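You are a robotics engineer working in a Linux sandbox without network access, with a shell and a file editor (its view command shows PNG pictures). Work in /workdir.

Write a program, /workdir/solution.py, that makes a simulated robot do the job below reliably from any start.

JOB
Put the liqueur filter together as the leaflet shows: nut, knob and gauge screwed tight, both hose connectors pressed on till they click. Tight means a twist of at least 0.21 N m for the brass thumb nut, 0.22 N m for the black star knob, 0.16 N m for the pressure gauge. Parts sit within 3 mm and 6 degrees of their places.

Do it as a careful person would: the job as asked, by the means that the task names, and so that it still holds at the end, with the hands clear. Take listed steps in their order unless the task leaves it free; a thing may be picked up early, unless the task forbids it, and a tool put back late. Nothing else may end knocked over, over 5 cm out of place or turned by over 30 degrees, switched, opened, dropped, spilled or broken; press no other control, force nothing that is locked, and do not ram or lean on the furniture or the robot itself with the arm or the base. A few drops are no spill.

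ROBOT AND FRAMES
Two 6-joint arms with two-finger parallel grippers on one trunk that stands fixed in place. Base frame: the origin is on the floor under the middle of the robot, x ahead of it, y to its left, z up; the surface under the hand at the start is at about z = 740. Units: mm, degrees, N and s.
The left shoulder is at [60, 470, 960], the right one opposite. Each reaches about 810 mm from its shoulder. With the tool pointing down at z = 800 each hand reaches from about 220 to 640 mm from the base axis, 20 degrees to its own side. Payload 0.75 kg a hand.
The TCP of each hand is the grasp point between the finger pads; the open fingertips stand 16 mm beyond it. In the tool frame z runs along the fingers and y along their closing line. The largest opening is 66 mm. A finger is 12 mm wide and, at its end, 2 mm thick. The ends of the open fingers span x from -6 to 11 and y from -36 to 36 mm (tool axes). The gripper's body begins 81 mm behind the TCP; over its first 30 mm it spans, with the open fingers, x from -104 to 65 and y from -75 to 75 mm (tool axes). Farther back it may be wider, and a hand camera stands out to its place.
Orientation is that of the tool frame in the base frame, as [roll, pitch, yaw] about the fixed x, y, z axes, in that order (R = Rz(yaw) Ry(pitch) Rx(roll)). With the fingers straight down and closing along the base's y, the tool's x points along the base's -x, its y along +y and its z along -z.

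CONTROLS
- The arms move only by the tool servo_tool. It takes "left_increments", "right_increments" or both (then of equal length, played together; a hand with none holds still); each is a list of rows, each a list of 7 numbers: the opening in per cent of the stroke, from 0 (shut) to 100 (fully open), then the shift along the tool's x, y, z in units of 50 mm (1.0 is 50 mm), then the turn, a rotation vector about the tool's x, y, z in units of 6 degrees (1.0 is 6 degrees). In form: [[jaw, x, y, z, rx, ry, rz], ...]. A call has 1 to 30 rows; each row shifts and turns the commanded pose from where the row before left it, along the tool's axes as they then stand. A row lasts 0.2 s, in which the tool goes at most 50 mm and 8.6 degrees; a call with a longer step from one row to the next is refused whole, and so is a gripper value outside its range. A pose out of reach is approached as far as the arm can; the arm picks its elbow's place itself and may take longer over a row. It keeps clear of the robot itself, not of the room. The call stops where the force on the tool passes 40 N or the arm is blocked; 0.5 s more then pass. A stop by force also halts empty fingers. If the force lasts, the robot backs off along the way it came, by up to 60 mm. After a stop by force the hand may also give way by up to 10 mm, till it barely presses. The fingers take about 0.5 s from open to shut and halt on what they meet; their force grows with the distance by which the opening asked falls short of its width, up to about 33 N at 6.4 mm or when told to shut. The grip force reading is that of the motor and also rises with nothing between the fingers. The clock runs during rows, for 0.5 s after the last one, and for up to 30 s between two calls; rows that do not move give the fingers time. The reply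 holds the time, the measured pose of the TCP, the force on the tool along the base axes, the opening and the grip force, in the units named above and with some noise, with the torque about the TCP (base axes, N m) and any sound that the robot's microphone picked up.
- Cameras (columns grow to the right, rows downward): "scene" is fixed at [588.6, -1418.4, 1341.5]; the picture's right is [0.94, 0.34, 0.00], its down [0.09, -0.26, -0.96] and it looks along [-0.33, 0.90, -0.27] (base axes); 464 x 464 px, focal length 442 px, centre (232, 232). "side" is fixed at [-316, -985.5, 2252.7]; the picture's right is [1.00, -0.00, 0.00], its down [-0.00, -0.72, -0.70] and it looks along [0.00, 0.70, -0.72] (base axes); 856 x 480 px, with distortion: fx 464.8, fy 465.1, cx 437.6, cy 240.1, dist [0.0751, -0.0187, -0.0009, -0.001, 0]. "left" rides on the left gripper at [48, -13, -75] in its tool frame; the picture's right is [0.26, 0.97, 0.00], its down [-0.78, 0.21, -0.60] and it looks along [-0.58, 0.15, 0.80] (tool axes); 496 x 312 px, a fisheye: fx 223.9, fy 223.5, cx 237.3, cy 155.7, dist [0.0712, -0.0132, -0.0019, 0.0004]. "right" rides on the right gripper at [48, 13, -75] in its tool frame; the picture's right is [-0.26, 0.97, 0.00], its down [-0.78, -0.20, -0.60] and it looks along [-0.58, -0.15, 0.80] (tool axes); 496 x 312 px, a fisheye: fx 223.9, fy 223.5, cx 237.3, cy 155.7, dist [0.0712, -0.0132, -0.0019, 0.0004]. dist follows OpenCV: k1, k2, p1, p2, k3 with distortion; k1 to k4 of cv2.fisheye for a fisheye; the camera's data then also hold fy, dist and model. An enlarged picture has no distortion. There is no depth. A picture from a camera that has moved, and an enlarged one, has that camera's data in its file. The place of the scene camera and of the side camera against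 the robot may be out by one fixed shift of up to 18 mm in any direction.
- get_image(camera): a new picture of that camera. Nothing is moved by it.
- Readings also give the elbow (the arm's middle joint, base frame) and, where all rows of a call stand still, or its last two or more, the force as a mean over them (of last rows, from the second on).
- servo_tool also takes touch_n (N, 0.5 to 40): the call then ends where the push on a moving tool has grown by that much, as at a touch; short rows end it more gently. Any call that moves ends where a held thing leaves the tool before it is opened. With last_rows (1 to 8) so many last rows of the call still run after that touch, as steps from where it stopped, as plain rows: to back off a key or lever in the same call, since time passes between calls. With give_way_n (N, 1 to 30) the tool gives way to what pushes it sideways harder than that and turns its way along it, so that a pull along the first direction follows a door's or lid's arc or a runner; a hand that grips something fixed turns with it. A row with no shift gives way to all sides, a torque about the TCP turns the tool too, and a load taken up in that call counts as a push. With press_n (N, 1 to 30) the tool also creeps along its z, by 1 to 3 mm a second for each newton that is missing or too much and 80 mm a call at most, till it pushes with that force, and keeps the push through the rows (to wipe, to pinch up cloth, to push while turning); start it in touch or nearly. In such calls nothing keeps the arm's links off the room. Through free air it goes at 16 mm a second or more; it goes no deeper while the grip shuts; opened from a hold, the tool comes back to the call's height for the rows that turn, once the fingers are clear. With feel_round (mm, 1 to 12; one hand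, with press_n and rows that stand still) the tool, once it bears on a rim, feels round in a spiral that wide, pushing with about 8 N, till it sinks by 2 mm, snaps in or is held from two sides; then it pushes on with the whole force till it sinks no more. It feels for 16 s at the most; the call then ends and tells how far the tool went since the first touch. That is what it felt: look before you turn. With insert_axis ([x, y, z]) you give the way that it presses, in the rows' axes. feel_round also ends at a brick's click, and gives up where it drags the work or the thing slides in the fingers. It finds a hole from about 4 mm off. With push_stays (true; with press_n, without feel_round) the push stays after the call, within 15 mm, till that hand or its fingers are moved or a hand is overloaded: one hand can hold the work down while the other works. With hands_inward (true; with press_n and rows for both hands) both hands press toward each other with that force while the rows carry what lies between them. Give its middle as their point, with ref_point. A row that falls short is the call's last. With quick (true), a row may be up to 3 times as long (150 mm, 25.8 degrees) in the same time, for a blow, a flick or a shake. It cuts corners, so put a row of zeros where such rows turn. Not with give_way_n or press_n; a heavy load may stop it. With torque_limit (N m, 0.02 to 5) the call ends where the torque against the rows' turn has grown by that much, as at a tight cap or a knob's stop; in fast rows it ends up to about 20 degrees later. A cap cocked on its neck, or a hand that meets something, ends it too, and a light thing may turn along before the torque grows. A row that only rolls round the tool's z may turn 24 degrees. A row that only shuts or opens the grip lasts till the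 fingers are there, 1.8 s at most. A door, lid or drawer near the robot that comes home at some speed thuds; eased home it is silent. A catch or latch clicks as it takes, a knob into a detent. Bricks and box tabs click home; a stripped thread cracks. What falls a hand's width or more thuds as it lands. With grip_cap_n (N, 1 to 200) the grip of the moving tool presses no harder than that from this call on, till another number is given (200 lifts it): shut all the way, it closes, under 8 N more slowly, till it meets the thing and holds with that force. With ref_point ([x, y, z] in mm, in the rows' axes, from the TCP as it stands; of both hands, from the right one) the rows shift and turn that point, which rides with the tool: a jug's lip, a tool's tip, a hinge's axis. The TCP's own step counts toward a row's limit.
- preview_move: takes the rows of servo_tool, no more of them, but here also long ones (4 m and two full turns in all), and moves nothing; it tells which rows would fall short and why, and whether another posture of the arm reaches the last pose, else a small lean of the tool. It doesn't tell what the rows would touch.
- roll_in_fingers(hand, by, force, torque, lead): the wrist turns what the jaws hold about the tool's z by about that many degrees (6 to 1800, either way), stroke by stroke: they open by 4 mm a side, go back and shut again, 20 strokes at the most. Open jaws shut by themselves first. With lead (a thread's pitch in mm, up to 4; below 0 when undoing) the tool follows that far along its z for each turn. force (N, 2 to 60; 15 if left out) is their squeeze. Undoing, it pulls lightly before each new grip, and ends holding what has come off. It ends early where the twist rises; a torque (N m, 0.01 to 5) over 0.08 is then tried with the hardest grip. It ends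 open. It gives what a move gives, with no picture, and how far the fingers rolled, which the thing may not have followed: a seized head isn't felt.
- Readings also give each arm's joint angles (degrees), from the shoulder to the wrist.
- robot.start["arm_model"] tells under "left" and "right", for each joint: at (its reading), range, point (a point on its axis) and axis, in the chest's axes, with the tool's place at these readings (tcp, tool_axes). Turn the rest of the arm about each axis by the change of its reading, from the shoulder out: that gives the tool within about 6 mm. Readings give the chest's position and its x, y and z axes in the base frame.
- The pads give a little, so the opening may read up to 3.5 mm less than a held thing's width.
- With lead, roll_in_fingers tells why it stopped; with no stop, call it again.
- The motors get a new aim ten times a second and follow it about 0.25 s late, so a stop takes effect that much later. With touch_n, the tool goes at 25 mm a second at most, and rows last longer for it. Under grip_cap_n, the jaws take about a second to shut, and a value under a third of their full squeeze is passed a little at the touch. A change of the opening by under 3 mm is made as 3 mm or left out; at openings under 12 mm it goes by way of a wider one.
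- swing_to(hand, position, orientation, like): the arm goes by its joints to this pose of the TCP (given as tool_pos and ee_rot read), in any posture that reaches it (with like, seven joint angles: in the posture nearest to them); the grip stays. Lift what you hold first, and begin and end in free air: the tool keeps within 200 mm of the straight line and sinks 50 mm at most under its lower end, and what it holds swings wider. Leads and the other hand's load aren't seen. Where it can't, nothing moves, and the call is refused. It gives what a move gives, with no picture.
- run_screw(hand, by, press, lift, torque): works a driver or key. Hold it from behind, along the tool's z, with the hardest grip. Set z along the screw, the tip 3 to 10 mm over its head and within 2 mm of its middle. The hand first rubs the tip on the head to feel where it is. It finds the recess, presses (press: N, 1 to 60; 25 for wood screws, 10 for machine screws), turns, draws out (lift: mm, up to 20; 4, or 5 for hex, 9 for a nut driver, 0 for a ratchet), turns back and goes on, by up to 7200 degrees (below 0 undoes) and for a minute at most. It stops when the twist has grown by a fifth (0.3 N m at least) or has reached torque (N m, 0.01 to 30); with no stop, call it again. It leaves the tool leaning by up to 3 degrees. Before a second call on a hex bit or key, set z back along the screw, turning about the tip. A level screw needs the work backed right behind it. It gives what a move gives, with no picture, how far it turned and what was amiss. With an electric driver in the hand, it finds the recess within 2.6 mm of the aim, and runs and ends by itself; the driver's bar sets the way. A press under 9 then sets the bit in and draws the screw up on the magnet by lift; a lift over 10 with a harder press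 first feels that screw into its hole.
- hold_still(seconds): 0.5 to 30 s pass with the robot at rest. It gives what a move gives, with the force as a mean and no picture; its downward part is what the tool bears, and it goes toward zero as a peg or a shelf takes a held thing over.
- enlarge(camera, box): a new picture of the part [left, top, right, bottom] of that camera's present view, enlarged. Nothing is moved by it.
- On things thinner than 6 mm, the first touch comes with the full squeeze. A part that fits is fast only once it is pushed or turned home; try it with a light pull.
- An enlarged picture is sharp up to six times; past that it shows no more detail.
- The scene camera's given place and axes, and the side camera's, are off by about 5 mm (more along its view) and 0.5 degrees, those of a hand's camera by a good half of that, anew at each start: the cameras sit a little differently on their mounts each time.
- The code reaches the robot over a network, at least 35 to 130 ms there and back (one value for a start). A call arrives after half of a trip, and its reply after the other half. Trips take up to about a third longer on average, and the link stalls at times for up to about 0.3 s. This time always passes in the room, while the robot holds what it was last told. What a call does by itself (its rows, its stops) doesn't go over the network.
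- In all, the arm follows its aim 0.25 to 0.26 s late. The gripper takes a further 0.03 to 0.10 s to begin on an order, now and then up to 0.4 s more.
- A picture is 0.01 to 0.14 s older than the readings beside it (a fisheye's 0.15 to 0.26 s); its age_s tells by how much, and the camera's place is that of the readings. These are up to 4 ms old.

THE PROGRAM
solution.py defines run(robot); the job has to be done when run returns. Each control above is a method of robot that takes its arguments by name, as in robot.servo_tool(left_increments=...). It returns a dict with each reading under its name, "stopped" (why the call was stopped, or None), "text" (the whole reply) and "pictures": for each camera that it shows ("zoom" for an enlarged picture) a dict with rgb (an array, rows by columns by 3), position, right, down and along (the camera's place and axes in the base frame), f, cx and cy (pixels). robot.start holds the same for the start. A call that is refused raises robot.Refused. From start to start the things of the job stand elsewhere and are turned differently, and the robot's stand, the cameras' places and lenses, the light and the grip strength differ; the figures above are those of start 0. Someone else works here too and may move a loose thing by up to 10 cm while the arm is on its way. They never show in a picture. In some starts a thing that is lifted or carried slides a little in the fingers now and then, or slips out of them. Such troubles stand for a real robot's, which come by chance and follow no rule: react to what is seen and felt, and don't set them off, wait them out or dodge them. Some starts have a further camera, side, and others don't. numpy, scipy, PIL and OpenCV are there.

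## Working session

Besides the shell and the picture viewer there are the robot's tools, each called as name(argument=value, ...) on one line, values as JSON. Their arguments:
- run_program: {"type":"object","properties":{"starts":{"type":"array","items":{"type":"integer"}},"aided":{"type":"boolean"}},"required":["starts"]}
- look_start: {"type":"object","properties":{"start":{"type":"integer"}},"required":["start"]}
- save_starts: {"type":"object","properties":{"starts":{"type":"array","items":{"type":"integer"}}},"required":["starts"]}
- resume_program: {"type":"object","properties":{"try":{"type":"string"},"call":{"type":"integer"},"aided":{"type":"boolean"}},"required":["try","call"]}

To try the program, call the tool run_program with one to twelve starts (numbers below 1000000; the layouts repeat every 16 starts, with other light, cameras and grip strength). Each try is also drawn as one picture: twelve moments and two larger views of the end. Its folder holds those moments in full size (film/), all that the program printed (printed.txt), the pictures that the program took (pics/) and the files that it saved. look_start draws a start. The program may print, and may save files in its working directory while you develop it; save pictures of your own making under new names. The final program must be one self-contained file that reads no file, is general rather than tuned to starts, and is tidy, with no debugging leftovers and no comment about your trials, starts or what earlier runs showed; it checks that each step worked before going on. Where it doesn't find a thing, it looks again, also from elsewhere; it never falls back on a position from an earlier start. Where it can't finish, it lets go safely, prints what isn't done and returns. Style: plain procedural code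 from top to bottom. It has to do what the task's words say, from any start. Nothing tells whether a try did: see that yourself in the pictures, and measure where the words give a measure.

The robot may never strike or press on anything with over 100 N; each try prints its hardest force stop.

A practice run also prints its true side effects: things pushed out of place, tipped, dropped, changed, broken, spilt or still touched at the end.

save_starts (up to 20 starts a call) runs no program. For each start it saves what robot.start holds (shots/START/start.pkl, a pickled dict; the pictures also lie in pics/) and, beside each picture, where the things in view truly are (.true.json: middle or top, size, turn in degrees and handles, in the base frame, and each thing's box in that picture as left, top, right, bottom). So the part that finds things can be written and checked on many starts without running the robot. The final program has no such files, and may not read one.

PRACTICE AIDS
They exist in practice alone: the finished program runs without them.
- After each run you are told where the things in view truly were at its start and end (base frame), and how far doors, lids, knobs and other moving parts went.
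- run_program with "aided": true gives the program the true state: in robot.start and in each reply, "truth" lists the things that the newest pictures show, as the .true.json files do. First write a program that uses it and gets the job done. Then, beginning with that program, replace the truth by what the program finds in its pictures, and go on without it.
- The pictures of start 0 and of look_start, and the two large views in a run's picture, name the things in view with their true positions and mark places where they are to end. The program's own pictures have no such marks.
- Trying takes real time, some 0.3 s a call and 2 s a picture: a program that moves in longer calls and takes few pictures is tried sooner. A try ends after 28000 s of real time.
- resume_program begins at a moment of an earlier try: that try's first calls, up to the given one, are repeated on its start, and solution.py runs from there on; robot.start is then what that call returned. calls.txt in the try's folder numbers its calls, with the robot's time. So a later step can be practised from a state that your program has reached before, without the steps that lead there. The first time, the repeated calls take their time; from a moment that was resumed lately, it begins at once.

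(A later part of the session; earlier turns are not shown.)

```bash
cd /workdir/dev && cat src/s3_vision.py src/s4_base.py
```

```text
# ---------------------------------------------------------------- pictures

def project(pic, points):
    """Pixels of points given in the camera's frame."""
    x, y, z = points[..., 0], points[..., 1], points[..., 2]
    if pic.dist is None:
        scale = 1 / np.maximum(z, 1e-3)
    else:
        r = np.hypot(x, y) + 1e-9
        t = np.arctan2(r, z)
        scale = t * np.polyval([*pic.dist[::-1], 1], t * t) / r
    return np.stack([pic.cx + pic.f * x * scale, pic.cy + pic.fy * y * scale], -1)


def pixels(pic, points):
    return project(pic, carry(inverse(pic.T), points))


def rays(pic, uv):
    """Directions, in the base frame, in which pixels look."""
    a = (np.asarray(uv, float) - [pic.cx, pic.cy]) / [pic.f, pic.fy]
    r = np.linalg.norm(a, axis=-1, keepdims=True) + 1e-9
    if pic.dist is None:
        t = np.arctan(r)
    else:
        t = r.copy()
        for _ in range(6):
            t = r / np.polyval([*pic.dist[::-1], 1], t * t)
    return np.concatenate([a / r * np.sin(t), np.cos(t)], -1) @ pic.T[:3, :3].T


def on_level(pic, uv, z):
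    d = rays(pic, uv)
    return pic.T[:3, 3] + d * (z - pic.T[2, 3]) / np.minimum(d[..., 2:], -1e-3)


def lens_of(data):
    return Bag(f=data["f"], fy=data.get("fy", data["f"]), cx=data["cx"], cy=data["cy"], size=np.array(data["rgb"].shape[1::-1]),
               dist=np.array(data["dist"]) if data.get("model") == "fisheye" else None)


def eye(arm, fix=None):
    """The hand camera's pose in the tool's frame."""
    fix = arm.fix if fix is None else fix
    return shifted(arm.mount, fix[6:9]) @ pose(from_rotvec(fix[9:]), 0)


def aimed_lens(arm, T):
    """The hand camera as it would be with the tool at T."""
    return Bag(**vars(arm.lens), T=T @ eye(arm))


def develop(arm, data):
    pic = lens_of(data)
    pic.arm, pic.rgb, pic.width, pic.tone = arm, data["rgb"], arm.width, None
    pic.q = backward(arm, camera_pose(data) @ inverse(arm.mount))
    pic.tool = forward(arm, pic.q + arm.fix[:6])
    pic.T = pic.tool @ eye(arm)
    pic.soft = 16 * np.sqrt(cv2.GaussianBlur(pic.rgb.astype(np.float32), (0, 0), 0.8) + 6)
    pic.covered = finger_mask(pic)
    return pic


def photo(arm):
    return develop(arm, S.robot.get_image(camera=arm.name)["pictures"][arm.name])


def closeup(arm, points, margin=6):
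    """An enlarged picture that takes in the given points."""
    uv = pixels(aimed_lens(arm, tool(arm)), points)
    size = arm.lens.size
    low, high = np.clip(uv.min(0) - margin, 0, size), np.clip(uv.max(0) + margin, 0, size)
    half = np.clip((high - low).max() / 2, 40, 130)
    middle = np.clip((low + high) / 2, half, size - half)
    box = [int(v) for v in (*(middle - half), *(middle + half))]
    return develop(arm, S.robot.enlarge(camera=arm.name, box=box)["pictures"]["zoom"])


def finger_hulls(width):
    """Corner points of the convex pieces of both fingers, in the tool's frame."""
    return [[[x, side * (width / 2 + y), z] for x0, x1, y0, y1, z in piece for x in (x0, x1) for y in (y0, y1)]
            for side in (1, -1) for piece in FINGER]


def finger_mask(pic):
    mask = np.zeros(pic.rgb.shape[:2], np.uint8)
    share = np.linspace(0, 1, 9)[:, None, None, None]
    for hull in np.array(finger_hulls(pic.width)):
        points = carry(inverse(eye(pic.arm)), (hull[:, None] * share + hull[None] * (1 - share)).reshape(-1, 3))
        uv = np.clip(project(pic, points[points[:, 2] > 8]), -3000, 3000)
        cv2.fillConvexPoly(mask, cv2.convexHull(uv.astype(np.int32)), 1)
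    reach = int(pic.f * 0.035)
    dark = cv2.GaussianBlur(pic.rgb.max(2), (0, 0), 1.0) < 70
    mask = (cv2.dilate(mask, np.ones((2 * reach + 1,) * 2, np.uint8)) & dark) | cv2.erode(mask, np.ones((reach,) * 2, np.uint8))
    if pic.dist is not None:
        v, u = np.indices(mask.shape)
        mask |= np.hypot(u - pic.cx, v - pic.cy) > 250
    return cv2.dilate(mask, np.ones((7, 7), np.uint8)) > 0


def in_sight(pic, uv):
    ok = (uv > 3).all(-1) & (uv < pic.size - 3).all(-1)
    at = np.where(ok[..., None], uv, 0).astype(int)
    return ok & ~pic.covered[at[..., 1], at[..., 0]]


def look_up(image, uv):
    uv = (uv - 0.5).astype(np.float32)
    return cv2.remap(image, uv[..., 0], uv[..., 1], cv2.INTER_LINEAR, borderMode=cv2.BORDER_REPLICATE)


# ---------------------------------------------------------------- fitting shapes to edges

def shape_of(rims=(), walls=(), lines=(), solids=(), block=None):
    """Rims (x, y, z, radius), round walls (x, y, z0, z1, r0, r1) and lines give edges; solids and a block hide them."""
    points, tangents = [np.zeros((0, 3))], [np.zeros((0, 3))]
    for x, y, z, r in rims:
        a = np.linspace(0, 2 * np.pi, int(10 + 2 * r), endpoint=False)
        points.append(np.c_[x + r * np.cos(a), y + r * np.sin(a), 0 * a + z])
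        tangents.append(np.c_[-np.sin(a), np.cos(a), 0 * a])
    for a, b in np.array(lines, float).reshape(-1, 2, 3):
        count = int(3 + np.linalg.norm(b - a) / 7)
        points.append(a + (np.arange(count)[:, None] + 0.5) / count * (b - a))
        tangents.append(np.tile(unit(b - a), (count, 1)))
    strips = [(x, y, z0 + t * (z1 - z0), r0 + t * (r1 - r0), (r1 - r0) / (z1 - z0), side)
              for x, y, z0, z1, r0, r1 in walls for count in [int(3 + (z1 - z0) / 3)]
              for t in (np.arange(count) + 0.5) / count for side in (1, -1)]
    return Bag(points=np.vstack(points), tangents=np.vstack(tangents), strips=np.array(strips).reshape(-1, 6),
               solids=list(solids), block=block)


def hidden(shape, points, viewpoint):
    d = viewpoint - points
    d[abs(d) < 1e-6] = 1e-6
    out = np.zeros(len(points), bool)
    flat = d[:, 0] ** 2 + d[:, 1] ** 2
    for x, y, z0, z1, r in shape.solids:
        px, py = points[:, 0] - x, points[:, 1] - y
        b = px * d[:, 0] + py * d[:, 1]
        square = b * b - flat * (px * px + py * py - (r - 0.25) ** 2)
        root = np.sqrt(np.maximum(square, 0))
        t0, t1 = (z0 + 0.25 - points[:, 2]) / d[:, 2], (z1 - 0.25 - points[:, 2]) / d[:, 2]
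        enter = np.maximum(np.maximum((-b - root) / flat, np.minimum(t0, t1)), 0)
        out |= (square > 0) & (np.minimum(np.minimum((root - b) / flat, np.maximum(t0, t1)), 1) > enter)
    if shape.block is not None:
        t0, t1 = (np.add(shape.block[0], 0.3) - points) / d, (np.subtract(shape.block[1], 0.3) - points) / d
        out |= np.minimum(np.maximum(t0, t1).min(1), 1) > np.maximum(np.minimum(t0, t1).max(1), 0)
    return out


def outline(pic, shape, T, screens=()):
    """The edge points of a shape at T that the picture can show, their pixels and the edges' normals."""
    viewpoint = carry(inverse(T), pic.T[:3, 3])
    x, y, z, r, slope, side = shape.strips.T
    cosine = (r + slope * (viewpoint[2] - z)) / (np.hypot(viewpoint[0] - x, viewpoint[1] - y) + 1e-6)
    a = np.arctan2(viewpoint[1] - y, viewpoint[0] - x) + side * np.arccos(np.clip(cosine, -1, 1))
    seen = abs(cosine) < 0.97
    points = np.vstack([shape.points, np.c_[x + r * np.cos(a), y + r * np.sin(a), z][seen]])
    tangents = np.vstack([shape.tangents, np.c_[slope * np.cos(a), slope * np.sin(a), 0 * a + 1][seen]])
    keep = ~hidden(shape, points, viewpoint)
    points, tangents = carry(T, points[keep]), tangents[keep] @ T[:3, :3].T
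    uv = pixels(pic, points)
    keep = in_sight(pic, uv)
    for other, place in screens:
        keep &= ~hidden(other, carry(inverse(place), points), carry(inverse(place), pic.T[:3, 3]))
    along = pixels(pic, points[keep] + 0.1 * tangents[keep]) - uv[keep]
    return points[keep], uv[keep], along[:, ::-1] * [1, -1] / (np.linalg.norm(along, axis=1, keepdims=True) + 1e-9)


def nearest_edges(pic, uv, normals, span):
    """How far along each normal the best edge lies, and how much it can be trusted."""
    s = np.arange(-span - 1, span + 1.01, 0.5)
    line = uv[:, None] + s[:, None] * normals[:, None]
    across = 1.3 * (normals[:, ::-1] * [1, -1])[:, None]
    profile = (look_up(pic.soft, line - across) + look_up(pic.soft, line) + look_up(pic.soft, line + across)) / 3
    slope = np.linalg.norm(profile[:, 2:] - profile[:, :-2], axis=2)
    inner, s = slope[:, 1:-1], s[2:-2]
    merit = ((inner >= slope[:, :-2]) & (inner > slope[:, 2:])) * np.minimum(inner, 22) * np.exp(-(s / span) ** 2)
    k, best = np.arange(len(uv)), merit.argmax(1)
    before, peak, after = slope[k, best], slope[k, best + 1], slope[k, best + 2]
    offset = s[best] + 0.25 * (before - after) / np.minimum(before - 2 * peak + after, -1e-6)
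    return offset, (merit.max(1) > 0) * np.clip((peak - 2.0) / 6, 0, 1)


def twist_between(A, B):
    """Turn (degrees, about A's origin) and shift that take pose A to pose B."""
    return np.r_[to_rotvec(B[:3, :3] @ A[:3, :3].T), B[:3, 3] - A[:3, 3]]


def fit(pics, shape, T, spans, doubt, screens=(), anchor=None):
    """Pulls a shape onto the edges of pictures, searching spans millimetres wide.

    doubt says by how much (degrees about, millimetres along the base axes) it may leave the anchor pose."""
    anchor = T if anchor is None else anchor
    prior = np.diag(1 / np.array(doubt, float) ** 2)
    result = Bag(T=T, score=0.0, count=0, info=0 * prior)
    for span in spans:
        found = []
        for pic in pics:
            points, uv, normals = outline(pic, shape, T, screens)
            if len(points) > 5:
                reach = float(np.clip(span * pic.f / np.linalg.norm(T[:3, 3] - pic.T[:3, 3]), 2.0, 30.0))
                offset, trust = nearest_edges(pic, uv, normals, reach)
                found.append((pic, carry(inverse(T), points), uv + offset[:, None] * normals, normals, trust, reach))
        if not found:
            return result
        for _ in range(2):
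            info, pull, good = 0 * prior, np.zeros(6), []
            for pic, local, edge, normals, trust, reach in found:
                points = carry(T, local)
                uv = pixels(pic, points + 0.05 * np.eye(4, 3)[:, None])
                miss = ((edge - uv[3]) * normals).sum(1)
                G = ((uv[:3] - uv[3]) * normals).sum(2).T / 0.05
                J = np.c_[np.radians(np.cross(points - T[:3, 3], G)), G]
                soft = max(0.25 * reach, 0.6)
                weight = trust / (1 + (miss / soft) ** 2) / (2.5 * soft) ** 2
                info, pull = info + J.T @ (J * weight[:, None]), pull + J.T @ (weight * miss)
                good.append(trust * np.exp(-(miss / (1.5 * soft)) ** 2))
            step = np.linalg.solve(info + prior, pull + prior @ twist_between(T, anchor))
            T = pose(from_rotvec(step[:3]) @ T[:3, :3], T[:3, 3] + step[3:])
        good = np.concatenate(good)
        result = Bag(T=T, score=float(good.mean()), count=len(good), info=info)
    return result
# ---------------------------------------------------------------- the base, and calibration on it

def base_shape(with_rod, stack=0.0, bell=False):
    """The base's edges; a stack of discs that high, or the bell, hides its middle."""
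    corners = [(-88.45, -56.2), (88.45, -56.2), (88.45, 56.2), (-88.45, 56.2)]
    pins = [(*NIPPLE["red"], 5.5), (*NIPPLE["blue"], 4.05), (*STUD, 4.6)]
    rims = [(*NIPPLE["red"], PLATE + 0.6, 14.85), (*NIPPLE["blue"], PLATE + 0.6, 14.85)]
    rims += [(x, y, PLATE + 11.9, r - 0.4) for x, y, r in pins]
    walls = [(x, y, PLATE + 2, PLATE + 11, r, r) for x, y, r in pins]
    solids = [(x, y, PLATE, PLATE + 12, r) for x, y, r in pins] + [(0, 0, PLATE, SHOULDER - 1.3, 4.9), (0, 0, PLATE, ROD_TOP - 1.6, 2.7)]
    if stack:
        solids += [(0, 0, PLATE, BOSS + stack, 23.5), (0, 0, PLATE, PLATE + 9, 31.5)]
    else:
        rims.append((0, 0, BOSS - 1.7, 21.5))
    if bell:
        solids += [(0, 0, PLATE, 130, 31), (0, 0, PLATE, 168, 21)]
    elif with_rod:
        rims += [(0, 0, ROD_TOP - 1.6, 2.5), (0, 0, SHOULDER - 1.3, 4.85)]
        walls += [(0, 0, BOSS + 3, SHOULDER - 2, 4.8, 4.8), (0, 0, SHOULDER + 3, ROD_TOP - 2, 2.8, 2.8)]
    lines = [((*corners[k - 1], PLATE - 0.5), (*corners[k], PLATE - 0.5)) for k in range(4)]
    return shape_of(rims, walls, lines, solids, ((*corners[0], 0), (*corners[2], PLATE - 0.5)))


def base_pose(x, y, yaw):
    return pose(about_z(yaw), [x, y, TABLE])


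def blobs(mask, least):
    count, labels, stats, middles = cv2.connectedComponentsWithStats(mask.astype(np.uint8))
    return [(middles[k] + 0.5, stats[k, 4], labels == k) for k in range(1, count) if stats[k, 4] >= least]


def spot_base(pic):
    """Finds the base by its red and blue patch."""
    r, g, b = np.log(cv2.GaussianBlur(pic.rgb.astype(np.float32), (0, 0), 1.0) / pic.arm.tint + 4).transpose(2, 0, 1)
    spots = []
    for mask in ((r - g > 0.3 + 1.2 * np.maximum(g - b, 0)) & (r > 4), (b - g > 0.3) & (b - r > 0.5) & (b > 4)):
        mask = cv2.morphologyEx((mask & ~pic.covered).astype(np.uint8), cv2.MORPH_CLOSE, np.ones((5, 5), np.uint8))
        spots.append([on_level(pic, middle, TABLE + PLATE) for middle, _, _ in blobs(mask, 20)])
    best, shape = None, base_shape(False, S.stack, S.bell_on)
    for red in spots[0]:
        for blue in spots[1]:
            if 115 < np.linalg.norm(blue - red) < 155:
                R = about_z(bearing(blue - red))
                T = pose(R, (red + blue) / 2 - R @ [0, NIPPLE["red"][1], PLATE])
                uv = pixels(pic, carry(T, [[x, y, PLATE] for x in (-60, -42, 42) for y in (0, 20, 40)]))
                colours = look_up(pic.rgb, uv[None])[0] / pic.arm.tint + 4
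                if np.median(colours.max(1) / colours.min(1)) < 1.3:
                    seen = fit([pic], shape, T, (9, 7, 5, 3, 2, 1), (4, 4, 6, 15, 15, 15))
                    if seen.score > 0.5 and seen.count > 90 and (best is None or seen.score > best.score):
                        best, best.grey = seen, colours
    return best


def renew(pic):
    pic.tool = forward(pic.arm, pic.q + pic.arm.fix[:6])
    pic.T = pic.tool @ eye(pic.arm)


def sighting(pic, seen):
    """Keeps a fitted base as the camera saw it, with weights that allow for play in the arm."""
    R = np.kron(np.eye(2), pic.T[:3, :3])
    spread = R.T @ np.linalg.inv(seen.info + 1e-4 * np.eye(6)) @ R + np.diag([0.15] * 3 + [0.5] * 3) ** 2
    return Bag(pic=pic, T=inverse(pic.T) @ seen.T, weights=np.linalg.cholesky(np.linalg.inv(spread)).T)


def solve_calibration(sightings):
    """The joint offsets, camera mounts and base pose that explain all sightings best."""
    usual = np.r_[np.zeros(6), S.arms[0].seat, np.zeros(9), S.arms[1].seat, np.zeros(6)]
    doubt = np.array([v for arm in S.arms for v in [1.5, 1.0, 1.5, 3.0, 2.5, 3.0] + [arm.seat_doubt] * 3 + [0.3] * 3] + [1e4] * 3)
    x = np.r_[S.arms[0].fix, S.arms[1].fix, S.base[:2, 3], bearing(S.base[:, 0])]

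    def misfit(view, x):
        fix = x[:12] if view.pic.arm is S.arms[0] else x[12:24]
        camera = forward(view.pic.arm, view.pic.q + fix[:6]) @ eye(view.pic.arm, fix)
        return view.weights @ twist_between(view.T, inverse(camera) @ base_pose(*x[24:27]))

    for _ in range(5):
        info, pull = np.diag(1 / doubt ** 2), (usual - x) / doubt ** 2
        for view in sightings:
            miss, J = misfit(view, x), np.zeros((6, 27))
            for k in [*(range(12) if view.pic.arm is S.arms[0] else range(12, 24)), 24, 25, 26]:
                J[:, k] = (misfit(view, x + 0.01 * np.eye(27)[k]) - miss) / 0.01
            weight = 1 / (1 + miss @ miss / 25)
            info, pull = info + weight * J.T @ J, pull - weight * J.T @ miss
        x = x + np.linalg.solve(info, pull)
    S.arms[0].fix, S.arms[1].fix, S.base = x[:12], x[12:24], base_pose(*x[24:27])
    for view in sightings:
        view.miss = length(misfit(view, x))
        renew(view.pic)


def clear_view(arm, poses, points, view=None):
    """The share of the points that the hand camera would see past what covers its view, the open fingers at least."""
    return in_sight(view or arm.open_view, project(arm.lens, carry(inverse(poses @ eye(arm)), points))).mean(-1)


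def viewpoints(arm, marks, far, share=1.0):
    """Reachable poses in free air, about that far from the marks, from which the hand camera sees them."""
    middle, draw, count = marks.mean(0), np.random.default_rng(0).uniform, 6000
    R = pointing(bearing(middle - arm.shoulder) + draw(-70, 70, count), draw(-12, 45, count)) @ about_z(draw(-130, 130, count))
    poses = pose(R, middle - (R @ draw([[-0.35], [-0.15], [0.7]], [[0.15], [0.15], [1.3]], (count, 3, 1)))[..., 0] * far)
    joints = joints_for(arm, poses)
    poses = poses[(slack(joints) > 8) & (abs(joints[:, 3]) < 70) & (clear_view(arm, poses, marks) >= share)][:400]
    return poses[clearance(arm, surroundings(), poses, STROKE, STROKE) > 28] if len(poses) else poses


def look_down_on(marks, far, arms, shun=()):
    """Brings one of the hand cameras steeply over the marks, well away from the shunned points of view."""
    best = None
    for arm in arms:
        poses = viewpoints(arm, marks, far)
        if len(poses):
            cameras, joints = (poses @ eye(arm))[:, :3, 3], joints_for(arm, poses)
            cost = 12 * (1 - unit(cameras - marks.mean(0))[:, 2]) + strain(joints) + abs(joints - arm.q).max(1) / 120
            for point in shun:
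                cost += 5 * np.maximum(0, 1 - length(cameras - point) / (0.7 * far))
            if best is None or cost.min() < best[0]:
                best = cost.min(), arm, poses[cost.argmin()]
    if best is None:
        return None
    take_turn(best[1])
    travel(best[1], best[2])
    if best[1].jaw < STROKE:
        set_jaw(best[1], STROKE)
    return best[1]


def find_base(around_here):
    """Looks for the base at one place after another."""
    for x, y in around_here:
        marks = np.array([[x + dx, y + dy, TABLE + PLATE] for dx in (-105, 0, 105) for dy in (-105, 0, 105)])
        for arm in sorted(S.arms, key=lambda arm: -y * arm.side):
            seen = look_down_on(marks, 270, [arm]) and spot_base(photo(arm))
            if seen:
                return move_base(seen.T)
    raise Trouble("the base was not found")


def calibration_views(arm, count):
    """Widely differing poses from which the hand camera sees the whole base."""
    marks = carry(S.base, [[x, y, PLATE] for x in (-85, 0, 85) for y in (-52, -28, 52)] + [[0, 0, ROD_TOP]])
    poses = viewpoints(arm, marks, 185, 0.85)
    poses = poses[clear_view(arm, poses, marks[1::6]) == 1] if len(poses) else poses
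    if len(poses) < count:
        raise Trouble("the base can't be seen from within reach")
    joints = joints_for(arm, poses) * [1.5, 1, 0.7, 1, 1, 0.4]
    chosen = [int(np.argmin(length(joints - joints.mean(0))))]
    while len(chosen) < count:
        chosen.append(int(length(joints[:, None] - joints[chosen]).min(1).argmax()))
    return [poses[k] for k in sorted(chosen, key=lambda k: joints[k, 5])]


def seat_camera(arm, pics):
    """Finds how the camera sits on the hand from the outline of the open fingertips."""
    lines = [((x0, side * y0, 16), (x1, side * y1, z1)) for side in (1, -1)
             for x0, y0, x1, y1, z1 in ((-1.6, 33, 8.0, 33, 16), (-1.6, 33, -4.3, 33, 2), (8.0, 35.7, 10.9, 41.6, 2))]
    for pic in pics:
        pic.T, pic.covered = arm.mount, np.zeros_like(pic.covered)
        pic.soft = np.repeat(2 * np.clip(cv2.GaussianBlur(pic.rgb.max(2).astype(np.float32), (0, 0), 0.8), 45, 125)[..., None], 3, 2)
    fits = [fit(pics, shape_of(lines=lines), upright([x, y, 0]), (5, 4, 3, 2, 1.5, 1, 0.7), (0.01, 0.01, 0.01, 6, 6, 6), anchor=np.eye(4))
            for x in (-5, 0, 5) for y in (-3, 3)]
    best = max(fits, key=lambda seen: seen.score)
    if best.score > 0.5:
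        arm.seat, arm.seat_doubt = -best.T[:3, 3], 0.5


def calibrate():
    """Learns where the hands and their cameras truly are by looking at the base from many sides."""
    sightings, greys = [], []
    for arm in S.arms:
        take_turn(arm)
        tips = []
        for k, T in enumerate(calibration_views(arm, 8)):
            travel(arm, T, rest=3)
            seen = spot_base(photo(arm))
            if k % 3 == 0:
                tips.append(closeup(arm, carry(tool(arm), [[2, y, z] for y in (-44, 44) for z in (0, 16)])))
            if seen is None:
                continue
            greys += [(arm, colour) for colour in seen.grey if 60 < colour.max() < 235]
            close = closeup(arm, carry(seen.T, [[x, y, PLATE] for x in (-90, 90) for y in (-58, 58)] + [[0, 0, ROD_TOP]]))
            seen = fit([close], base_shape(False), seen.T, (3, 2, 1, 1), (3, 3, 3, 8, 8, 8))
            if seen.score > 0.4:
                sightings.append(sighting(close, seen))
        if sum(view.pic.arm is arm for view in sightings) < 4:
            raise Trouble("the base could not be seen well enough")
        seat_camera(arm, tips)
        grey = np.median([colour / colour.mean() for who, colour in greys if who is arm] + [np.ones(3)], axis=0)
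        arm.tint = (grey / STEEL).astype(np.float32)
    for spans in ((3, 2, 1.5, 1), (1.5, 1, 0.7)):
        solve_calibration(sightings)
        sightings = [sighting(view.pic, fit([view.pic], base_shape(True), S.base, spans, (0.7, 0.7, 0.7, 3, 3, 3)))
                     for view in sightings]
    solve_calibration(sightings)
    return sightings


def lookouts(arm):
    """Poses from which a hand camera overlooks its half of the table."""
    return [pose(pointing(0, 6), [x, y * arm.side, 975]) for x, y in ((300, 120), (470, 130), (390, 250), (475, 370), (300, 370))]
```

```bash
cd /workdir/dev && cat src/s5_parts.py src/s6_plan.py
```

```text
# ---------------------------------------------------------------- the loose parts

BOARD, LOOK, LET_GO = 9.0, 65.0, 9.0
BOARDS = [((125, 120), []), ((125, 85), [(x, y) for x in (-82, 82) for y in (-40, 40)])]


def lathe(rims, walls, solids):
    """A round part's edges: rims (z, radius), walls (z0, z1, r0, r1) and solids (z0, z1, radius)."""
    return shape_of([(0, 0, *rim) for rim in rims], [(0, 0, *wall) for wall in walls], (), [(0, 0, *s) for s in solids])


def knob_shape():
    shape = lathe((), (), [(5.9, 17.8, 17.1), (17.8, 20.8, 14.4)])
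    lobes = 1 + 0.05 * np.cos(np.radians(36 * np.arange(60)))
    rims = [circle(r * lobes, z, 60) for z, r in ((5.9, 18.05), (17.8, 18.0), (20.8, 15.2))]
    shape.points = np.vstack(rims)
    shape.tangents = np.vstack([unit(np.roll(rim, -1, 0) - np.roll(rim, 1, 0)) for rim in rims])
    return shape


def washer_skin(height, inner, outer):
    faces = [(z, inner + share * (outer - inner), facing, None) for z, facing in ((height, 90), (0, -90)) for share in (0.3, 0.75)]
    return faces + [(height / 2, outer, 0, None)]


# bulk: round sections (z0, z1, radius). skin: rings (z, radius, upward slant of the normal, colour if not the part's own).
# signs: patches of colour that give it away (colour, height over the table, radius, z in the part).
# holds: (z, width, offset from the axis, least and most lean, cost). drops: by how much it may be let go above its place.
# regrip: z and width of the hold by which it is screwed or pressed home. tight: the twist that it needs.
RING = Bag(name="ring", shape=lathe([(7.5, 29.6), (8, 24.3), (0.5, 23.65)], [], []), bulk=[(0, 8, 30)],
           skin=washer_skin(8, 24, 30), signs=[(None, 12, 30, 4)], two_sided=True, drops=range(6, 17, 2),
           holds=[(z, 6, side * 27, 0, 50, cost) for z, cost in ((6.5, 0), (8.0, 1), (9.5, 4)) for side in (1, -1)])
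DISC = Bag(name="disc", shape=lathe([(9.7, 21.8), (0.3, 21.8), (10, 6.45)], [(1, 9, 21.85, 21.85)], [(0, 9.7, 21.75)]), bulk=[(0, 10, 22)],
           skin=washer_skin(10, 6.4, 22), signs=[(None, 15, 22, 7)], two_sided=True, drops=range(2, 71, 6),
           holds=[(6.5, 44, 0, 0, 50, 0), (8.0, 44, 0, 0, 50, 0.5), (9.5, 44, 0, 0, 50, 2)])
NUT = Bag(name="nut", shape=lathe([(13, 15.6), (13, 6.3), (0.7, 16)], [(1, 12, 16, 16)], [(0, 12.8, 15.7)]), bulk=[(0, 13, 16)],
          skin=washer_skin(13, 6.4, 16), signs=[(None, 17, 16, 9)], two_sided=True, drops=(4,),
          holds=[(7.5, 32, 0, 0, 50, 0), (10.0, 32, 0, 0, 50, 0.5)], regrip=(10.0, 32), tight=0.21)
BELL = Bag(name="bell", shape=lathe([(110.5, 14), (110.55, 3.6), (95.3, 14), (92.95, 28.55), (90, 28.6), (4.5, 28.65), (0, 28.5)],
                                    [(96, 110, 14, 14), (5, 89, 28.5, 28.5)], [(90, 110.5, 14), (90, 92.95, 28.55)]),
           bulk=[(0, 93, 28.6), (93, 111, 14)],
           skin=[(111, 10, 90, "steel"), (107, 14, 0, "steel"), (100, 14, 0, "steel"), (94, 19, 75, "steel"), (92, 26, 60, "steel")]
           + [(z, 28.6, 0, "glass") for z in (16, 36, 56, 76)] + [(2.5, 28.6, 0, "steel")],
           signs=[("steel", 104, 28, 96), ("glass", 34, 32, 48)], two_sided=False, drops=(0,),
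           holds=[(103.0, 28, 0, 0, 30, 0), (105.5, 28, 0, 0, 60, 0.5), (62.0, 57, 0, 55, 135, 3)])
KNOB = Bag(name="knob", shape=knob_shape(), bulk=[(0, 6, 13), (6, 21, 19)],
           skin=[(21, 6, 90, None), (21, 14, 80, None), (16, 18, 0, None), (8, 18, 0, None), (5.7, 16, -90, None), (0, 8, -90, "brass")],
           signs=[(None, 22, 18, 14)], two_sided=False, drops=(3,),
           holds=[(12.0, 35.5, 0, 0, 135, 0), (15.0, 35.5, 0, 0, 50, 0.5)], regrip=(14.0, 36.5), tight=0.22)
GAUGE = Bag(name="gauge", shape=lathe([(31.8, 17.75), (31.1, 19.45), (15.5, 19.9), (0, 9.9)], [(15.5, 30, 19.85, 19.85), (0, 15, 9.9, 9.9)],
                                      [(15.5, 31.1, 19.6), (0, 15.5, 9.9)]), bulk=[(0, 15, 10), (15, 32, 20)],
            skin=[(32, 9, 90, "steel"), (32, 16.5, 90, "steel"), (32, 18, 90, "steel"), (25, 20, 5, "steel"), (3, 10, -25, "brass"), (9, 10, -35, "brass")],
            signs=[("white", 36, 19, 30), ("brass", 24, 10, 6)], two_sided=False, drops=(2,),
            holds=[(23.0, 40, 0, 0, 135, 0), (27.0, 40, 0, 0, 60, 0.5)], regrip=(24.0, 40), tight=0.16)
PLUG = Bag(name="plug", shape=lathe([(0, 10.9), (0, 7.1), (22, 8), (45, 4.0), (45, 2.9)],
                                    [(0, 19, 10.9, 10.9), (19, 22, 10.9, 8), (24, 31, 5.3, 4.1), (31, 38, 5.3, 4.1), (38, 45, 5.3, 4.1)],
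                                    [(0, 19, 10.9), (19, 22, 8), (22, 45, 4.1)]), bulk=[(0, 20, 11), (20, 45, 5)],
           skin=[(2, 10.9, 0, None), (10, 10.9, 0, None), (17, 10.9, 0, None), (21, 8.5, 60, None)] + [(z, 4, 0, "steel") for z in (28, 35, 42)],
           signs=[(None, 18, 12, 10)], two_sided=False, drops=(0,),
           holds=[(11.0, 22, 0, 0, 135, 0), (14.0, 22, 0, 0, 65, 0.5)], regrip=(28.0, 10))


def list_parts():
    """The parts in the leaflet's order, each with its place on the base and the height from which it goes on."""
    rows = [("red seal ring", RING, "coral", (0, 0, PLATE + 2), ROD_TOP + 12)]
    for k, colour in enumerate(("sky", "brown", "sky", "yellow", "sky", "white", "sky")):
        name = "blue spacer disc" if colour == "sky" else colour + " filter pad"
        rows.append((name, DISC, colour, (0, 0, BOSS + 10 * k), ROD_TOP + 12))
    rows += [("brass thumb nut", NUT, "brass", (0, 0, BOSS + 70), ROD_TOP + 12),
             ("clear filter bell", BELL, "steel", (0, 0, PLATE + 10), ROD_TOP + 12),
             ("black star knob", KNOB, "black", (0, 0, PLATE + 121), ROD_TOP + 12),
             ("pressure gauge", GAUGE, "white", (*STUD, PLATE + 2), PLATE + 35)]
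    rows += [(colour + " hose connector", PLUG, colour, (*NIPPLE[colour], PLATE + 2), PLATE + 35) for colour in NIPPLE]
    return [Bag(name=name, kind=kind, colour=colour, place=np.array(place, float), hover=hover, T=None, near=None, fitted=False, shunned=[])
            for name, kind, colour, place, hover in rows]
# ---------------------------------------------------------------- room to move

def surface(bulk):
    """Points all over a stack of round sections (z0, z1, radius)."""
    rings = [circle(r, z, 3 + r) for z0, z1, r in bulk for z in np.linspace(z0, z1, int(2 + (z1 - z0) / 7))]
    return np.vstack(rings + [circle(r / 2, z1, 5) for _, z1, r in bulk if r > 9])


def flat_blocks():
    """The boards and the base's plate, each as its pose, half length, half width and height."""
    return [(board.T, *board.half, BOARD) for board in S.boards] + ([] if S.base is None else [(S.base, 90, 57.5, PLATE)])


def surroundings(without=None):
    """What the hands have to keep off: points on the parts and on the pins and pegs, and blocks."""
    points = [carry(part.T, surface(part.kind.bulk)) for part in S.parts if part is not without and part.T is not None]
    points += [carry(board.T, surface([(BOARD, BOARD + 9, 3.5)]) + [x, y, 0]) for board in S.boards for x, y in board.pegs]
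    blocks = flat_blocks() + [(upright([-40, 0, TABLE]), 215, 580, 95)]
    if any(part.T is None and part.kind is BELL for part in S.parts):
        blocks.append((upright([450, 0, TABLE]), 260, 900, ROD_TOP + 5))
    if S.base is not None:
        blocks += [(S.base @ pose(about_z(way), 0), 21.3, 8.8, BOSS) for way in range(0, 180, 45)]
        points.append(carry(S.base, surface([(BOSS, SHOULDER, 4.8), (SHOULDER, ROD_TOP, 2.7)])))
        points += [carry(S.base, surface([(PLATE + 4, PLATE + 12, 4.7)]) + [x, y, 0]) for x, y in (STUD, *NIPPLE.values())]
    return Bag(points=np.vstack(points + [np.zeros((0, 3))]), blocks=blocks)


def outside(*overs):
    """Distance from a box, given by how far a point lies beyond each pair of its faces."""
    return np.sqrt(sum(np.maximum(over, 0) ** 2 for over in overs)) + np.minimum(np.maximum.reduce(overs), 0)


def off_hand(arm, p, inner, outer):
    """Distance of points (tool frame) from the hand, with the fingers anywhere between two openings."""
    x, y, z = p[..., 0], abs(p[..., 1]), p[..., 2]
    back = 16 - z
    finger = outside(abs(back - 48) - 48, 0.94 * (abs(x - 2) - np.clip(6 + 0.365 * back, 6, 30)),
                     np.maximum(inner / 2 - y, 0.96 * (y - outer / 2 - np.clip(2.5 + 0.28 * back, 2.5, 22))))
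    rail = outside(abs(x) - 21, y - 75, abs(z + 94) - 13)
    wrist = outside(abs(x + 10) - 45, y - 35, abs(z + 175) - 70)
    camera = length(p - np.float32([53, -14.5 * arm.side, -82])) - 12.5
    stalk = outside(abs(x - 35) - 15, y - 18, abs(z + 92) - 6)
    dummy = outside(abs(0.906 * (x + 87.4) - 0.423 * (z + 115)) - 21, y - 21, abs(0.423 * (x + 87.4) + 0.906 * (z + 115)) - 12)
    return np.minimum.reduce([finger, rail, wrist, camera, stalk, dummy])


def hand_points(arm, inner, outer):
    """Points along the hand's edges."""
    points = [[2 + a * min(6 + 0.365 * back, 30), b * y, 16 - back] for back in (0, 4, 9, 15, 24, 40, 63)
              for y in (inner / 2, outer / 2 + 2.5 + 0.28 * back) for a in (1, -1) for b in (1, -1)]
    points += [[x, y, z] for x in (21, -21) for y in (-75, -38, 0, 38, 75) for z in (-81, -107)]
    points += [[x, y, z] for x, z in ((-101.5, -96), (-111.5, -117), (35, -150), (35, -235), (-45, -235)) for y in (-21, 21)]
    return np.vstack([points, [53, -14.5 * arm.side, -82] + 12.5 * unit([[1, 0, 0], [1, 0, 0.5], [1, 0, 1], [0.5, 0, 1], [0, 0, 1]])])


def off_blocks(room, p):
    high, short = p[..., 2] - TABLE, np.interp(p[..., 1], GRID[0, :, 1], S.back) - 6 - p[..., 0]
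    gaps = [high, outside(short, high - 92), np.maximum(short, 0.45 * high + 0.9 * short), 740 - p[..., 0]]
    for T, half_x, half_y, top in room.blocks:
        local = (p - T[:3, 3]) @ T[:3, :3]
        gaps.append(outside(abs(local[..., 0]) - half_x, abs(local[..., 1]) - half_y, local[..., 2] - top))
    return np.minimum.reduce(gaps)


def clearance(arm, room, poses, inner, outer):
    """The least gap around the hand at each pose. Fingertips may come closer to a flat top than the rest."""
    edges = hand_points(arm, inner, outer)
    gaps = (off_blocks(room, carry(poses, edges)) + np.clip(edges[:, 2] / 8 + 1, -4, 3)).min(-1)
    centres = backed(poses, 70)[:, :3, 3]
    low, high = centres.min(0) - 150, centres.max(0) + 150
    near = room.points[((room.points > low) & (room.points < high)).all(1)]
    if len(near):
        gaps = np.minimum(gaps, off_hand(arm, carry(inverse(poses), near).astype(np.float32), inner, outer).min(-1))
    return gaps


def path_cost(arm, room, path, inner, outer, least=4.0):
    """Rates several candidate paths at once; path holds one stack of poses for each of their stations."""
    joints = joints_for(arm, np.array(path))
    cost = strain(joints).max(0) + np.where(np.ptp(joints, axis=0)[:, 3:].max(1) > 60, np.inf, 0)
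    gaps = np.full(len(cost), np.inf)
    for poses in path:
        live = np.isfinite(cost) & (gaps >= least)
        if live.any():
            gaps[live] = np.minimum(gaps[live], clearance(arm, room, poses[live], inner, outer))
    return np.where(gaps >= least, cost + (np.maximum(11 - gaps, 0) / 4.5) ** 2, np.inf)


def load_clearance(room, kind, poses):
    """The least gap around a carried part at each of its poses."""
    gaps = off_blocks(room, carry(poses, surface(kind.bulk))).min(-1)
    if len(room.points):
        local = carry(inverse(poses), room.points)
        for z0, z1, r in kind.bulk:
            gaps = np.minimum(gaps, outside(length(local[..., :2]) - r, abs(local[..., 2] - (z0 + z1) / 2) - (z1 - z0) / 2).min(-1))
    return gaps


def travel(arm, goal, **options):
    """Goes to a pose in free air by the joints, arching as high over the things on the table as is needed."""
    room, start, end = surroundings(arm.held), arm.q, joints_for(arm, goal)
    share = np.linspace(0, 1, 201)[:, None]
    best = None
    for lift in (0, 4, 8, 13, 19, 26, 34):
        ramp = min(0.3, lift / (2 * lift + abs(end - start)[:3].max() + 1e-6)) + 1e-6
        path = (start + (end - start) * np.clip((share - 0.7 * ramp) / (1 - 1.4 * ramp), 0, 1)
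                + lift * np.clip(np.minimum(share, 1 - share) / ramp, 0, 1) * [0, -1, 0.55, 0, 0.3, 0])
        path = np.clip(path, np.minimum(JOINT_LOW, np.minimum(start, end)), np.maximum(JOINT_HIGH, np.maximum(start, end)))
        poses = forward(arm, path[::4] + arm.fix[:6])
        gaps = clearance(arm, room, poses, arm.width, arm.width)
        if arm.held:
            gaps = np.minimum(gaps, load_clearance(room, arm.held.kind, poses @ arm.G))
        away = [length(poses[:, :3, 3] - poses[k, :3, 3]) for k in (0, -1)]
        spare = (gaps - np.minimum(25, np.minimum(gaps[0] + 0.1 * away[0], gaps[-1] + 0.1 * away[1]) - 4)).min()
        if best is None or spare > best[0]:
            best = spare, path
        if spare >= 0:
            break
    if best[0] < -15:
        raise Trouble("no free way was found for the arm")
    poses, joints, last = forward(arm, best[1]), [], arm.read
    for k in range(1, len(poses)):
        far, wide = gap(last, poses[k + 1]) if k + 1 < len(poses) else (99, 99)
        if far > (30 if arm.held else 38) or wide > 7:
            joints.append(best[1][k])
            last = poses[k]
    return follow(arm, joints, 45.0, **options)


def park(arm):
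    goal = pose(pointing(0, 5), [290, 500 * arm.side, 1010])
    if gap(tool(arm), goal)[0] > 40:
        travel(arm, goal, rest=0)


def take_turn(arm):
    """Gets the other hand out of the way."""
    S.busy = other(arm)
    park(other(arm))
    S.busy = arm


# ---------------------------------------------------------------- choosing grips

HEADINGS = np.arange(0.0, 360.0, 7.5)
DETOUR = 8.0


def grip_at(arm, z, width, lean, aside=0.0, ahead=2.0, cost=0.0):
    """A way to hold a part. G is the part's pose in the tool's frame."""
    R = pointing(0, lean)
    return Bag(arm=arm, G=inverse(pose(R, [0, 0, z] - R @ [ahead, aside * arm.side, 12])), lean=lean, z=z, width=width, cost=cost)


def grips(kind):
    """Ways to hold a part, best first. A camera that looks along a part's axis can't tell its tilt."""
    found = []
    for arm in S.arms:
        for z, width, aside, least, most, cost in kind.holds:
            for lean in np.arange(-most, most + 1, 5.0):
                blind = 0 if kind in (RING, DISC) else 2.5 * np.exp(-((lean + 38) / 25) ** 2)
                if least <= abs(lean) and (abs(lean) < 70 or lean % 15 == 0):
                    found.append(grip_at(arm, z, width, lean, aside, cost=cost + blind + 0.01 * np.clip(lean, 0, 50)))
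    return sorted(found, key=lambda grip: grip.cost + abs(grip.lean) / 10)


def around(T, G, headings=HEADINGS):
    """Tool poses that hold a round part at T, from all sides."""
    return T @ pose(about_z(headings), 0) @ inverse(G)


def best_way(grip, room, poses, stations, openings):
    """The best of several tool poses, each with a path through the stations. Upright and level hands are preferred.

    openings lists by how much the fingers open beyond the part, with the least gap allowed and a cost."""
    tilt = np.degrees(np.arccos(np.clip(-poses[:, 2, 2], -1, 1)))
    cost = np.where((tilt < 92) & (abs(poses[:, 2, 1]) < 0.6), (tilt / 31) ** 2 + (poses[:, 2, 1] / 0.25) ** 2, np.inf)
    poses, cost, best = poses[np.isfinite(cost)], cost[np.isfinite(cost)], None
    for play, least, extra in openings:
        if len(poses) and (best is None or best.cost > cost.min() + extra + 2):
            opening = min(grip.width + play, STROKE)
            total = path_cost(grip.arm, room, stations(poses), grip.width - 2, opening, least) + cost + extra
            if total.min() < (best.cost if best else np.inf):
                best = Bag(T=poses[total.argmin()], cost=total.min(), opening=opening)
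    return best


def way_to_take(part, T, grip, room):
    headings = (60 * np.arange(6)[:, None] + [-8, 0, 8]).ravel() if part.kind is KNOB else HEADINGS
    return best_way(grip, room, around(T, grip.G, headings), lambda poses: [backed(poses, back) for back in (0, 12, 30, LOOK)]
                    + [shifted(poses, up * UP) for up in (20, 55)], ((20, 4, 0), (12, 3, 1.5), (7, 0.5, 4)))


def way_to_put(T, rise, grip, G, room, least=4.0):
    """The best way to lower a held part to T from that far above, let go of it and come back up."""
    return best_way(grip, room, around(T, G), lambda poses: [shifted(poses, up * UP) for up in np.linspace(0, rise, int(2 + rise / 14))],
                    [(LET_GO, least, 0)])


def way_to_fit(part, grip, G, room, least=4.0):
    """As way_to_put, at the part's place on the base; a part on the rod may be let go above its place."""
    x, y, z = part.place
    best = None
    for drop in part.kind.drops:
        if drop == part.kind.drops[0] or z + drop < SHOULDER - 14:
            way = way_to_put(S.base @ upright([x, y, z + drop]), part.hover - z - drop, grip, G, room, least)
            if way and (best is None or way.cost + drop / 25 < best.cost):
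                best = Bag(T=way.T, cost=way.cost + drop / 25, drop=drop)
            elif best:
                break
    return best


def turning_arc(arm, room, T, G, width):
    """The longest run of headings over which the hand can turn a part at T."""
    headings = np.arange(0.0, 360.0, 3.0)
    poses = around(T, G, headings)
    cost = path_cost(arm, room, [poses, shifted(poses, -2 * UP), shifted(poses, 15 * UP)], width - 2, width + 9, 1.5)
    q = joints_for(arm, poses)
    linked = np.isfinite(cost + np.roll(cost, 1)) & (abs(q - np.roll(q, 1, 0)).max(1) < 12)
    best, run = (0, 0), 0
    for k in range(2 * len(headings)):
        run = min(run + 1, len(headings) - 1) if linked[k % len(headings)] else 0
        best = max(best, (run, k))
    return 3.0 * best[1] - 3.0 * best[0], 3.0 * best[1]


def cheapest(options, *legs):
    """The grip for which all legs together cost least, with the way for each leg."""
    best = None
    for grip in options:
        ways, cost = [], grip.cost
        for leg in legs:
            if cost < (best.cost if best else np.inf):
                ways.append(leg(grip))
                cost += ways[-1].cost if ways[-1] else np.inf
        if cost < (best.cost if best else np.inf):
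            best = Bag(grip=grip, ways=ways, cost=cost, stop=None)
    return best


def remembered(leg):
    known = {}
    return lambda grip: known[id(grip)] if id(grip) in known else known.setdefault(id(grip), leg(grip))


def free_spots(room, radius):
    """Flat, open places on the table or a board, the handiest for both arms first."""
    spots = GRID[::3, ::3].reshape(-1, 3).copy()
    space = CELL * cv2.distanceTransform(np.pad(np.uint8(S.bare), 1), cv2.DIST_L2, 5)[1:-1:3, 1:-1:3].ravel() - 10
    for T, half_x, half_y, top in flat_blocks():
        local = abs(carry(inverse(T), spots))
        beyond = outside(local[:, 0] - half_x, local[:, 1] - half_y)
        if top == BOARD:
            spots[beyond < 0, 2] += BOARD
            beyond = np.where(abs(beyond) > radius + 6, 40 + abs(beyond), 0)
        space = np.minimum(space, beyond)
    space = np.minimum(space, length(spots[:, None, :2] - room.points[::4, :2]).min(1))
    reach = np.max([length(spots[:, :2] - arm.shoulder[:2]) for arm in S.arms], axis=0)
    cost = np.where((space > radius + 16) & (spots[:, 0] > 260) & (reach < 950), reach - 2 * np.minimum(space - radius, 60), np.inf)
    chosen = []
    for k in np.argsort(cost):
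        if np.isfinite(cost[k]) and len(chosen) < 8 and all(length(spots[k] - spot) > 75 for spot in chosen):
            chosen.append(spots[k])
    return chosen


def stops_for(part, room):
    """Poses in which a part may be put down to be taken anew: standing, or if it doesn't stand now, lying any way round."""
    radius, height = max(r for _, _, r in part.kind.bulk), part.kind.bulk[-1][1]
    stops = [[upright(spot)] for spot in free_spots(room, radius)]
    if part.T[2, 2] < 0.5 and not part.kind.two_sided:
        stops += [[pose(about_z(way) @ about_y(90), spot + radius * UP) @ upright(-height / 2 * UP) for way in range(0, 360, 30)]
                  for spot in free_spots(room, max(radius, 0.45 * height))]
    return stops


def plan_carry(part):
    """How to take a part and where to bring it: to its place, or to a spot from where another grip gets it there."""
    room, options = surroundings(part), grips(part.kind)
    take = remembered(lambda grip: way_to_take(part, part.T, grip, room))
    fit_on = remembered(lambda grip: way_to_fit(part, grip, grip.G, room))
    for grip in options:
        grip.cost += 3 * part.shunned.count((grip.arm.name, grip.lean))
    best = cheapest(options, take, fit_on)
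    if best and best.cost < DETOUR + 4:
        return best
    fallback, tried = None, 0
    for stops in stops_for(part, room):
        if tried >= 3:
            break
        worked = False
        for stop in stops:
            second = cheapest([grip for grip in options if abs(grip.lean) <= 90], lambda grip: way_to_take(part, stop, grip, room), fit_on)
            first = (second or not fallback) and cheapest(options, take, lambda grip: way_to_put(stop, 40, grip, grip.G, room))
            if first:
                first.stop, first.cost = stop, first.cost + (second.cost if second else np.inf) + DETOUR
                fallback, worked = fallback or first, worked or bool(second)
                if second and (not best or first.cost < best.cost):
                    best = first
        tried += worked
    if not (best or fallback):
        raise Trouble("no way was found to take it and bring it to its place")
    return best or fallback
```

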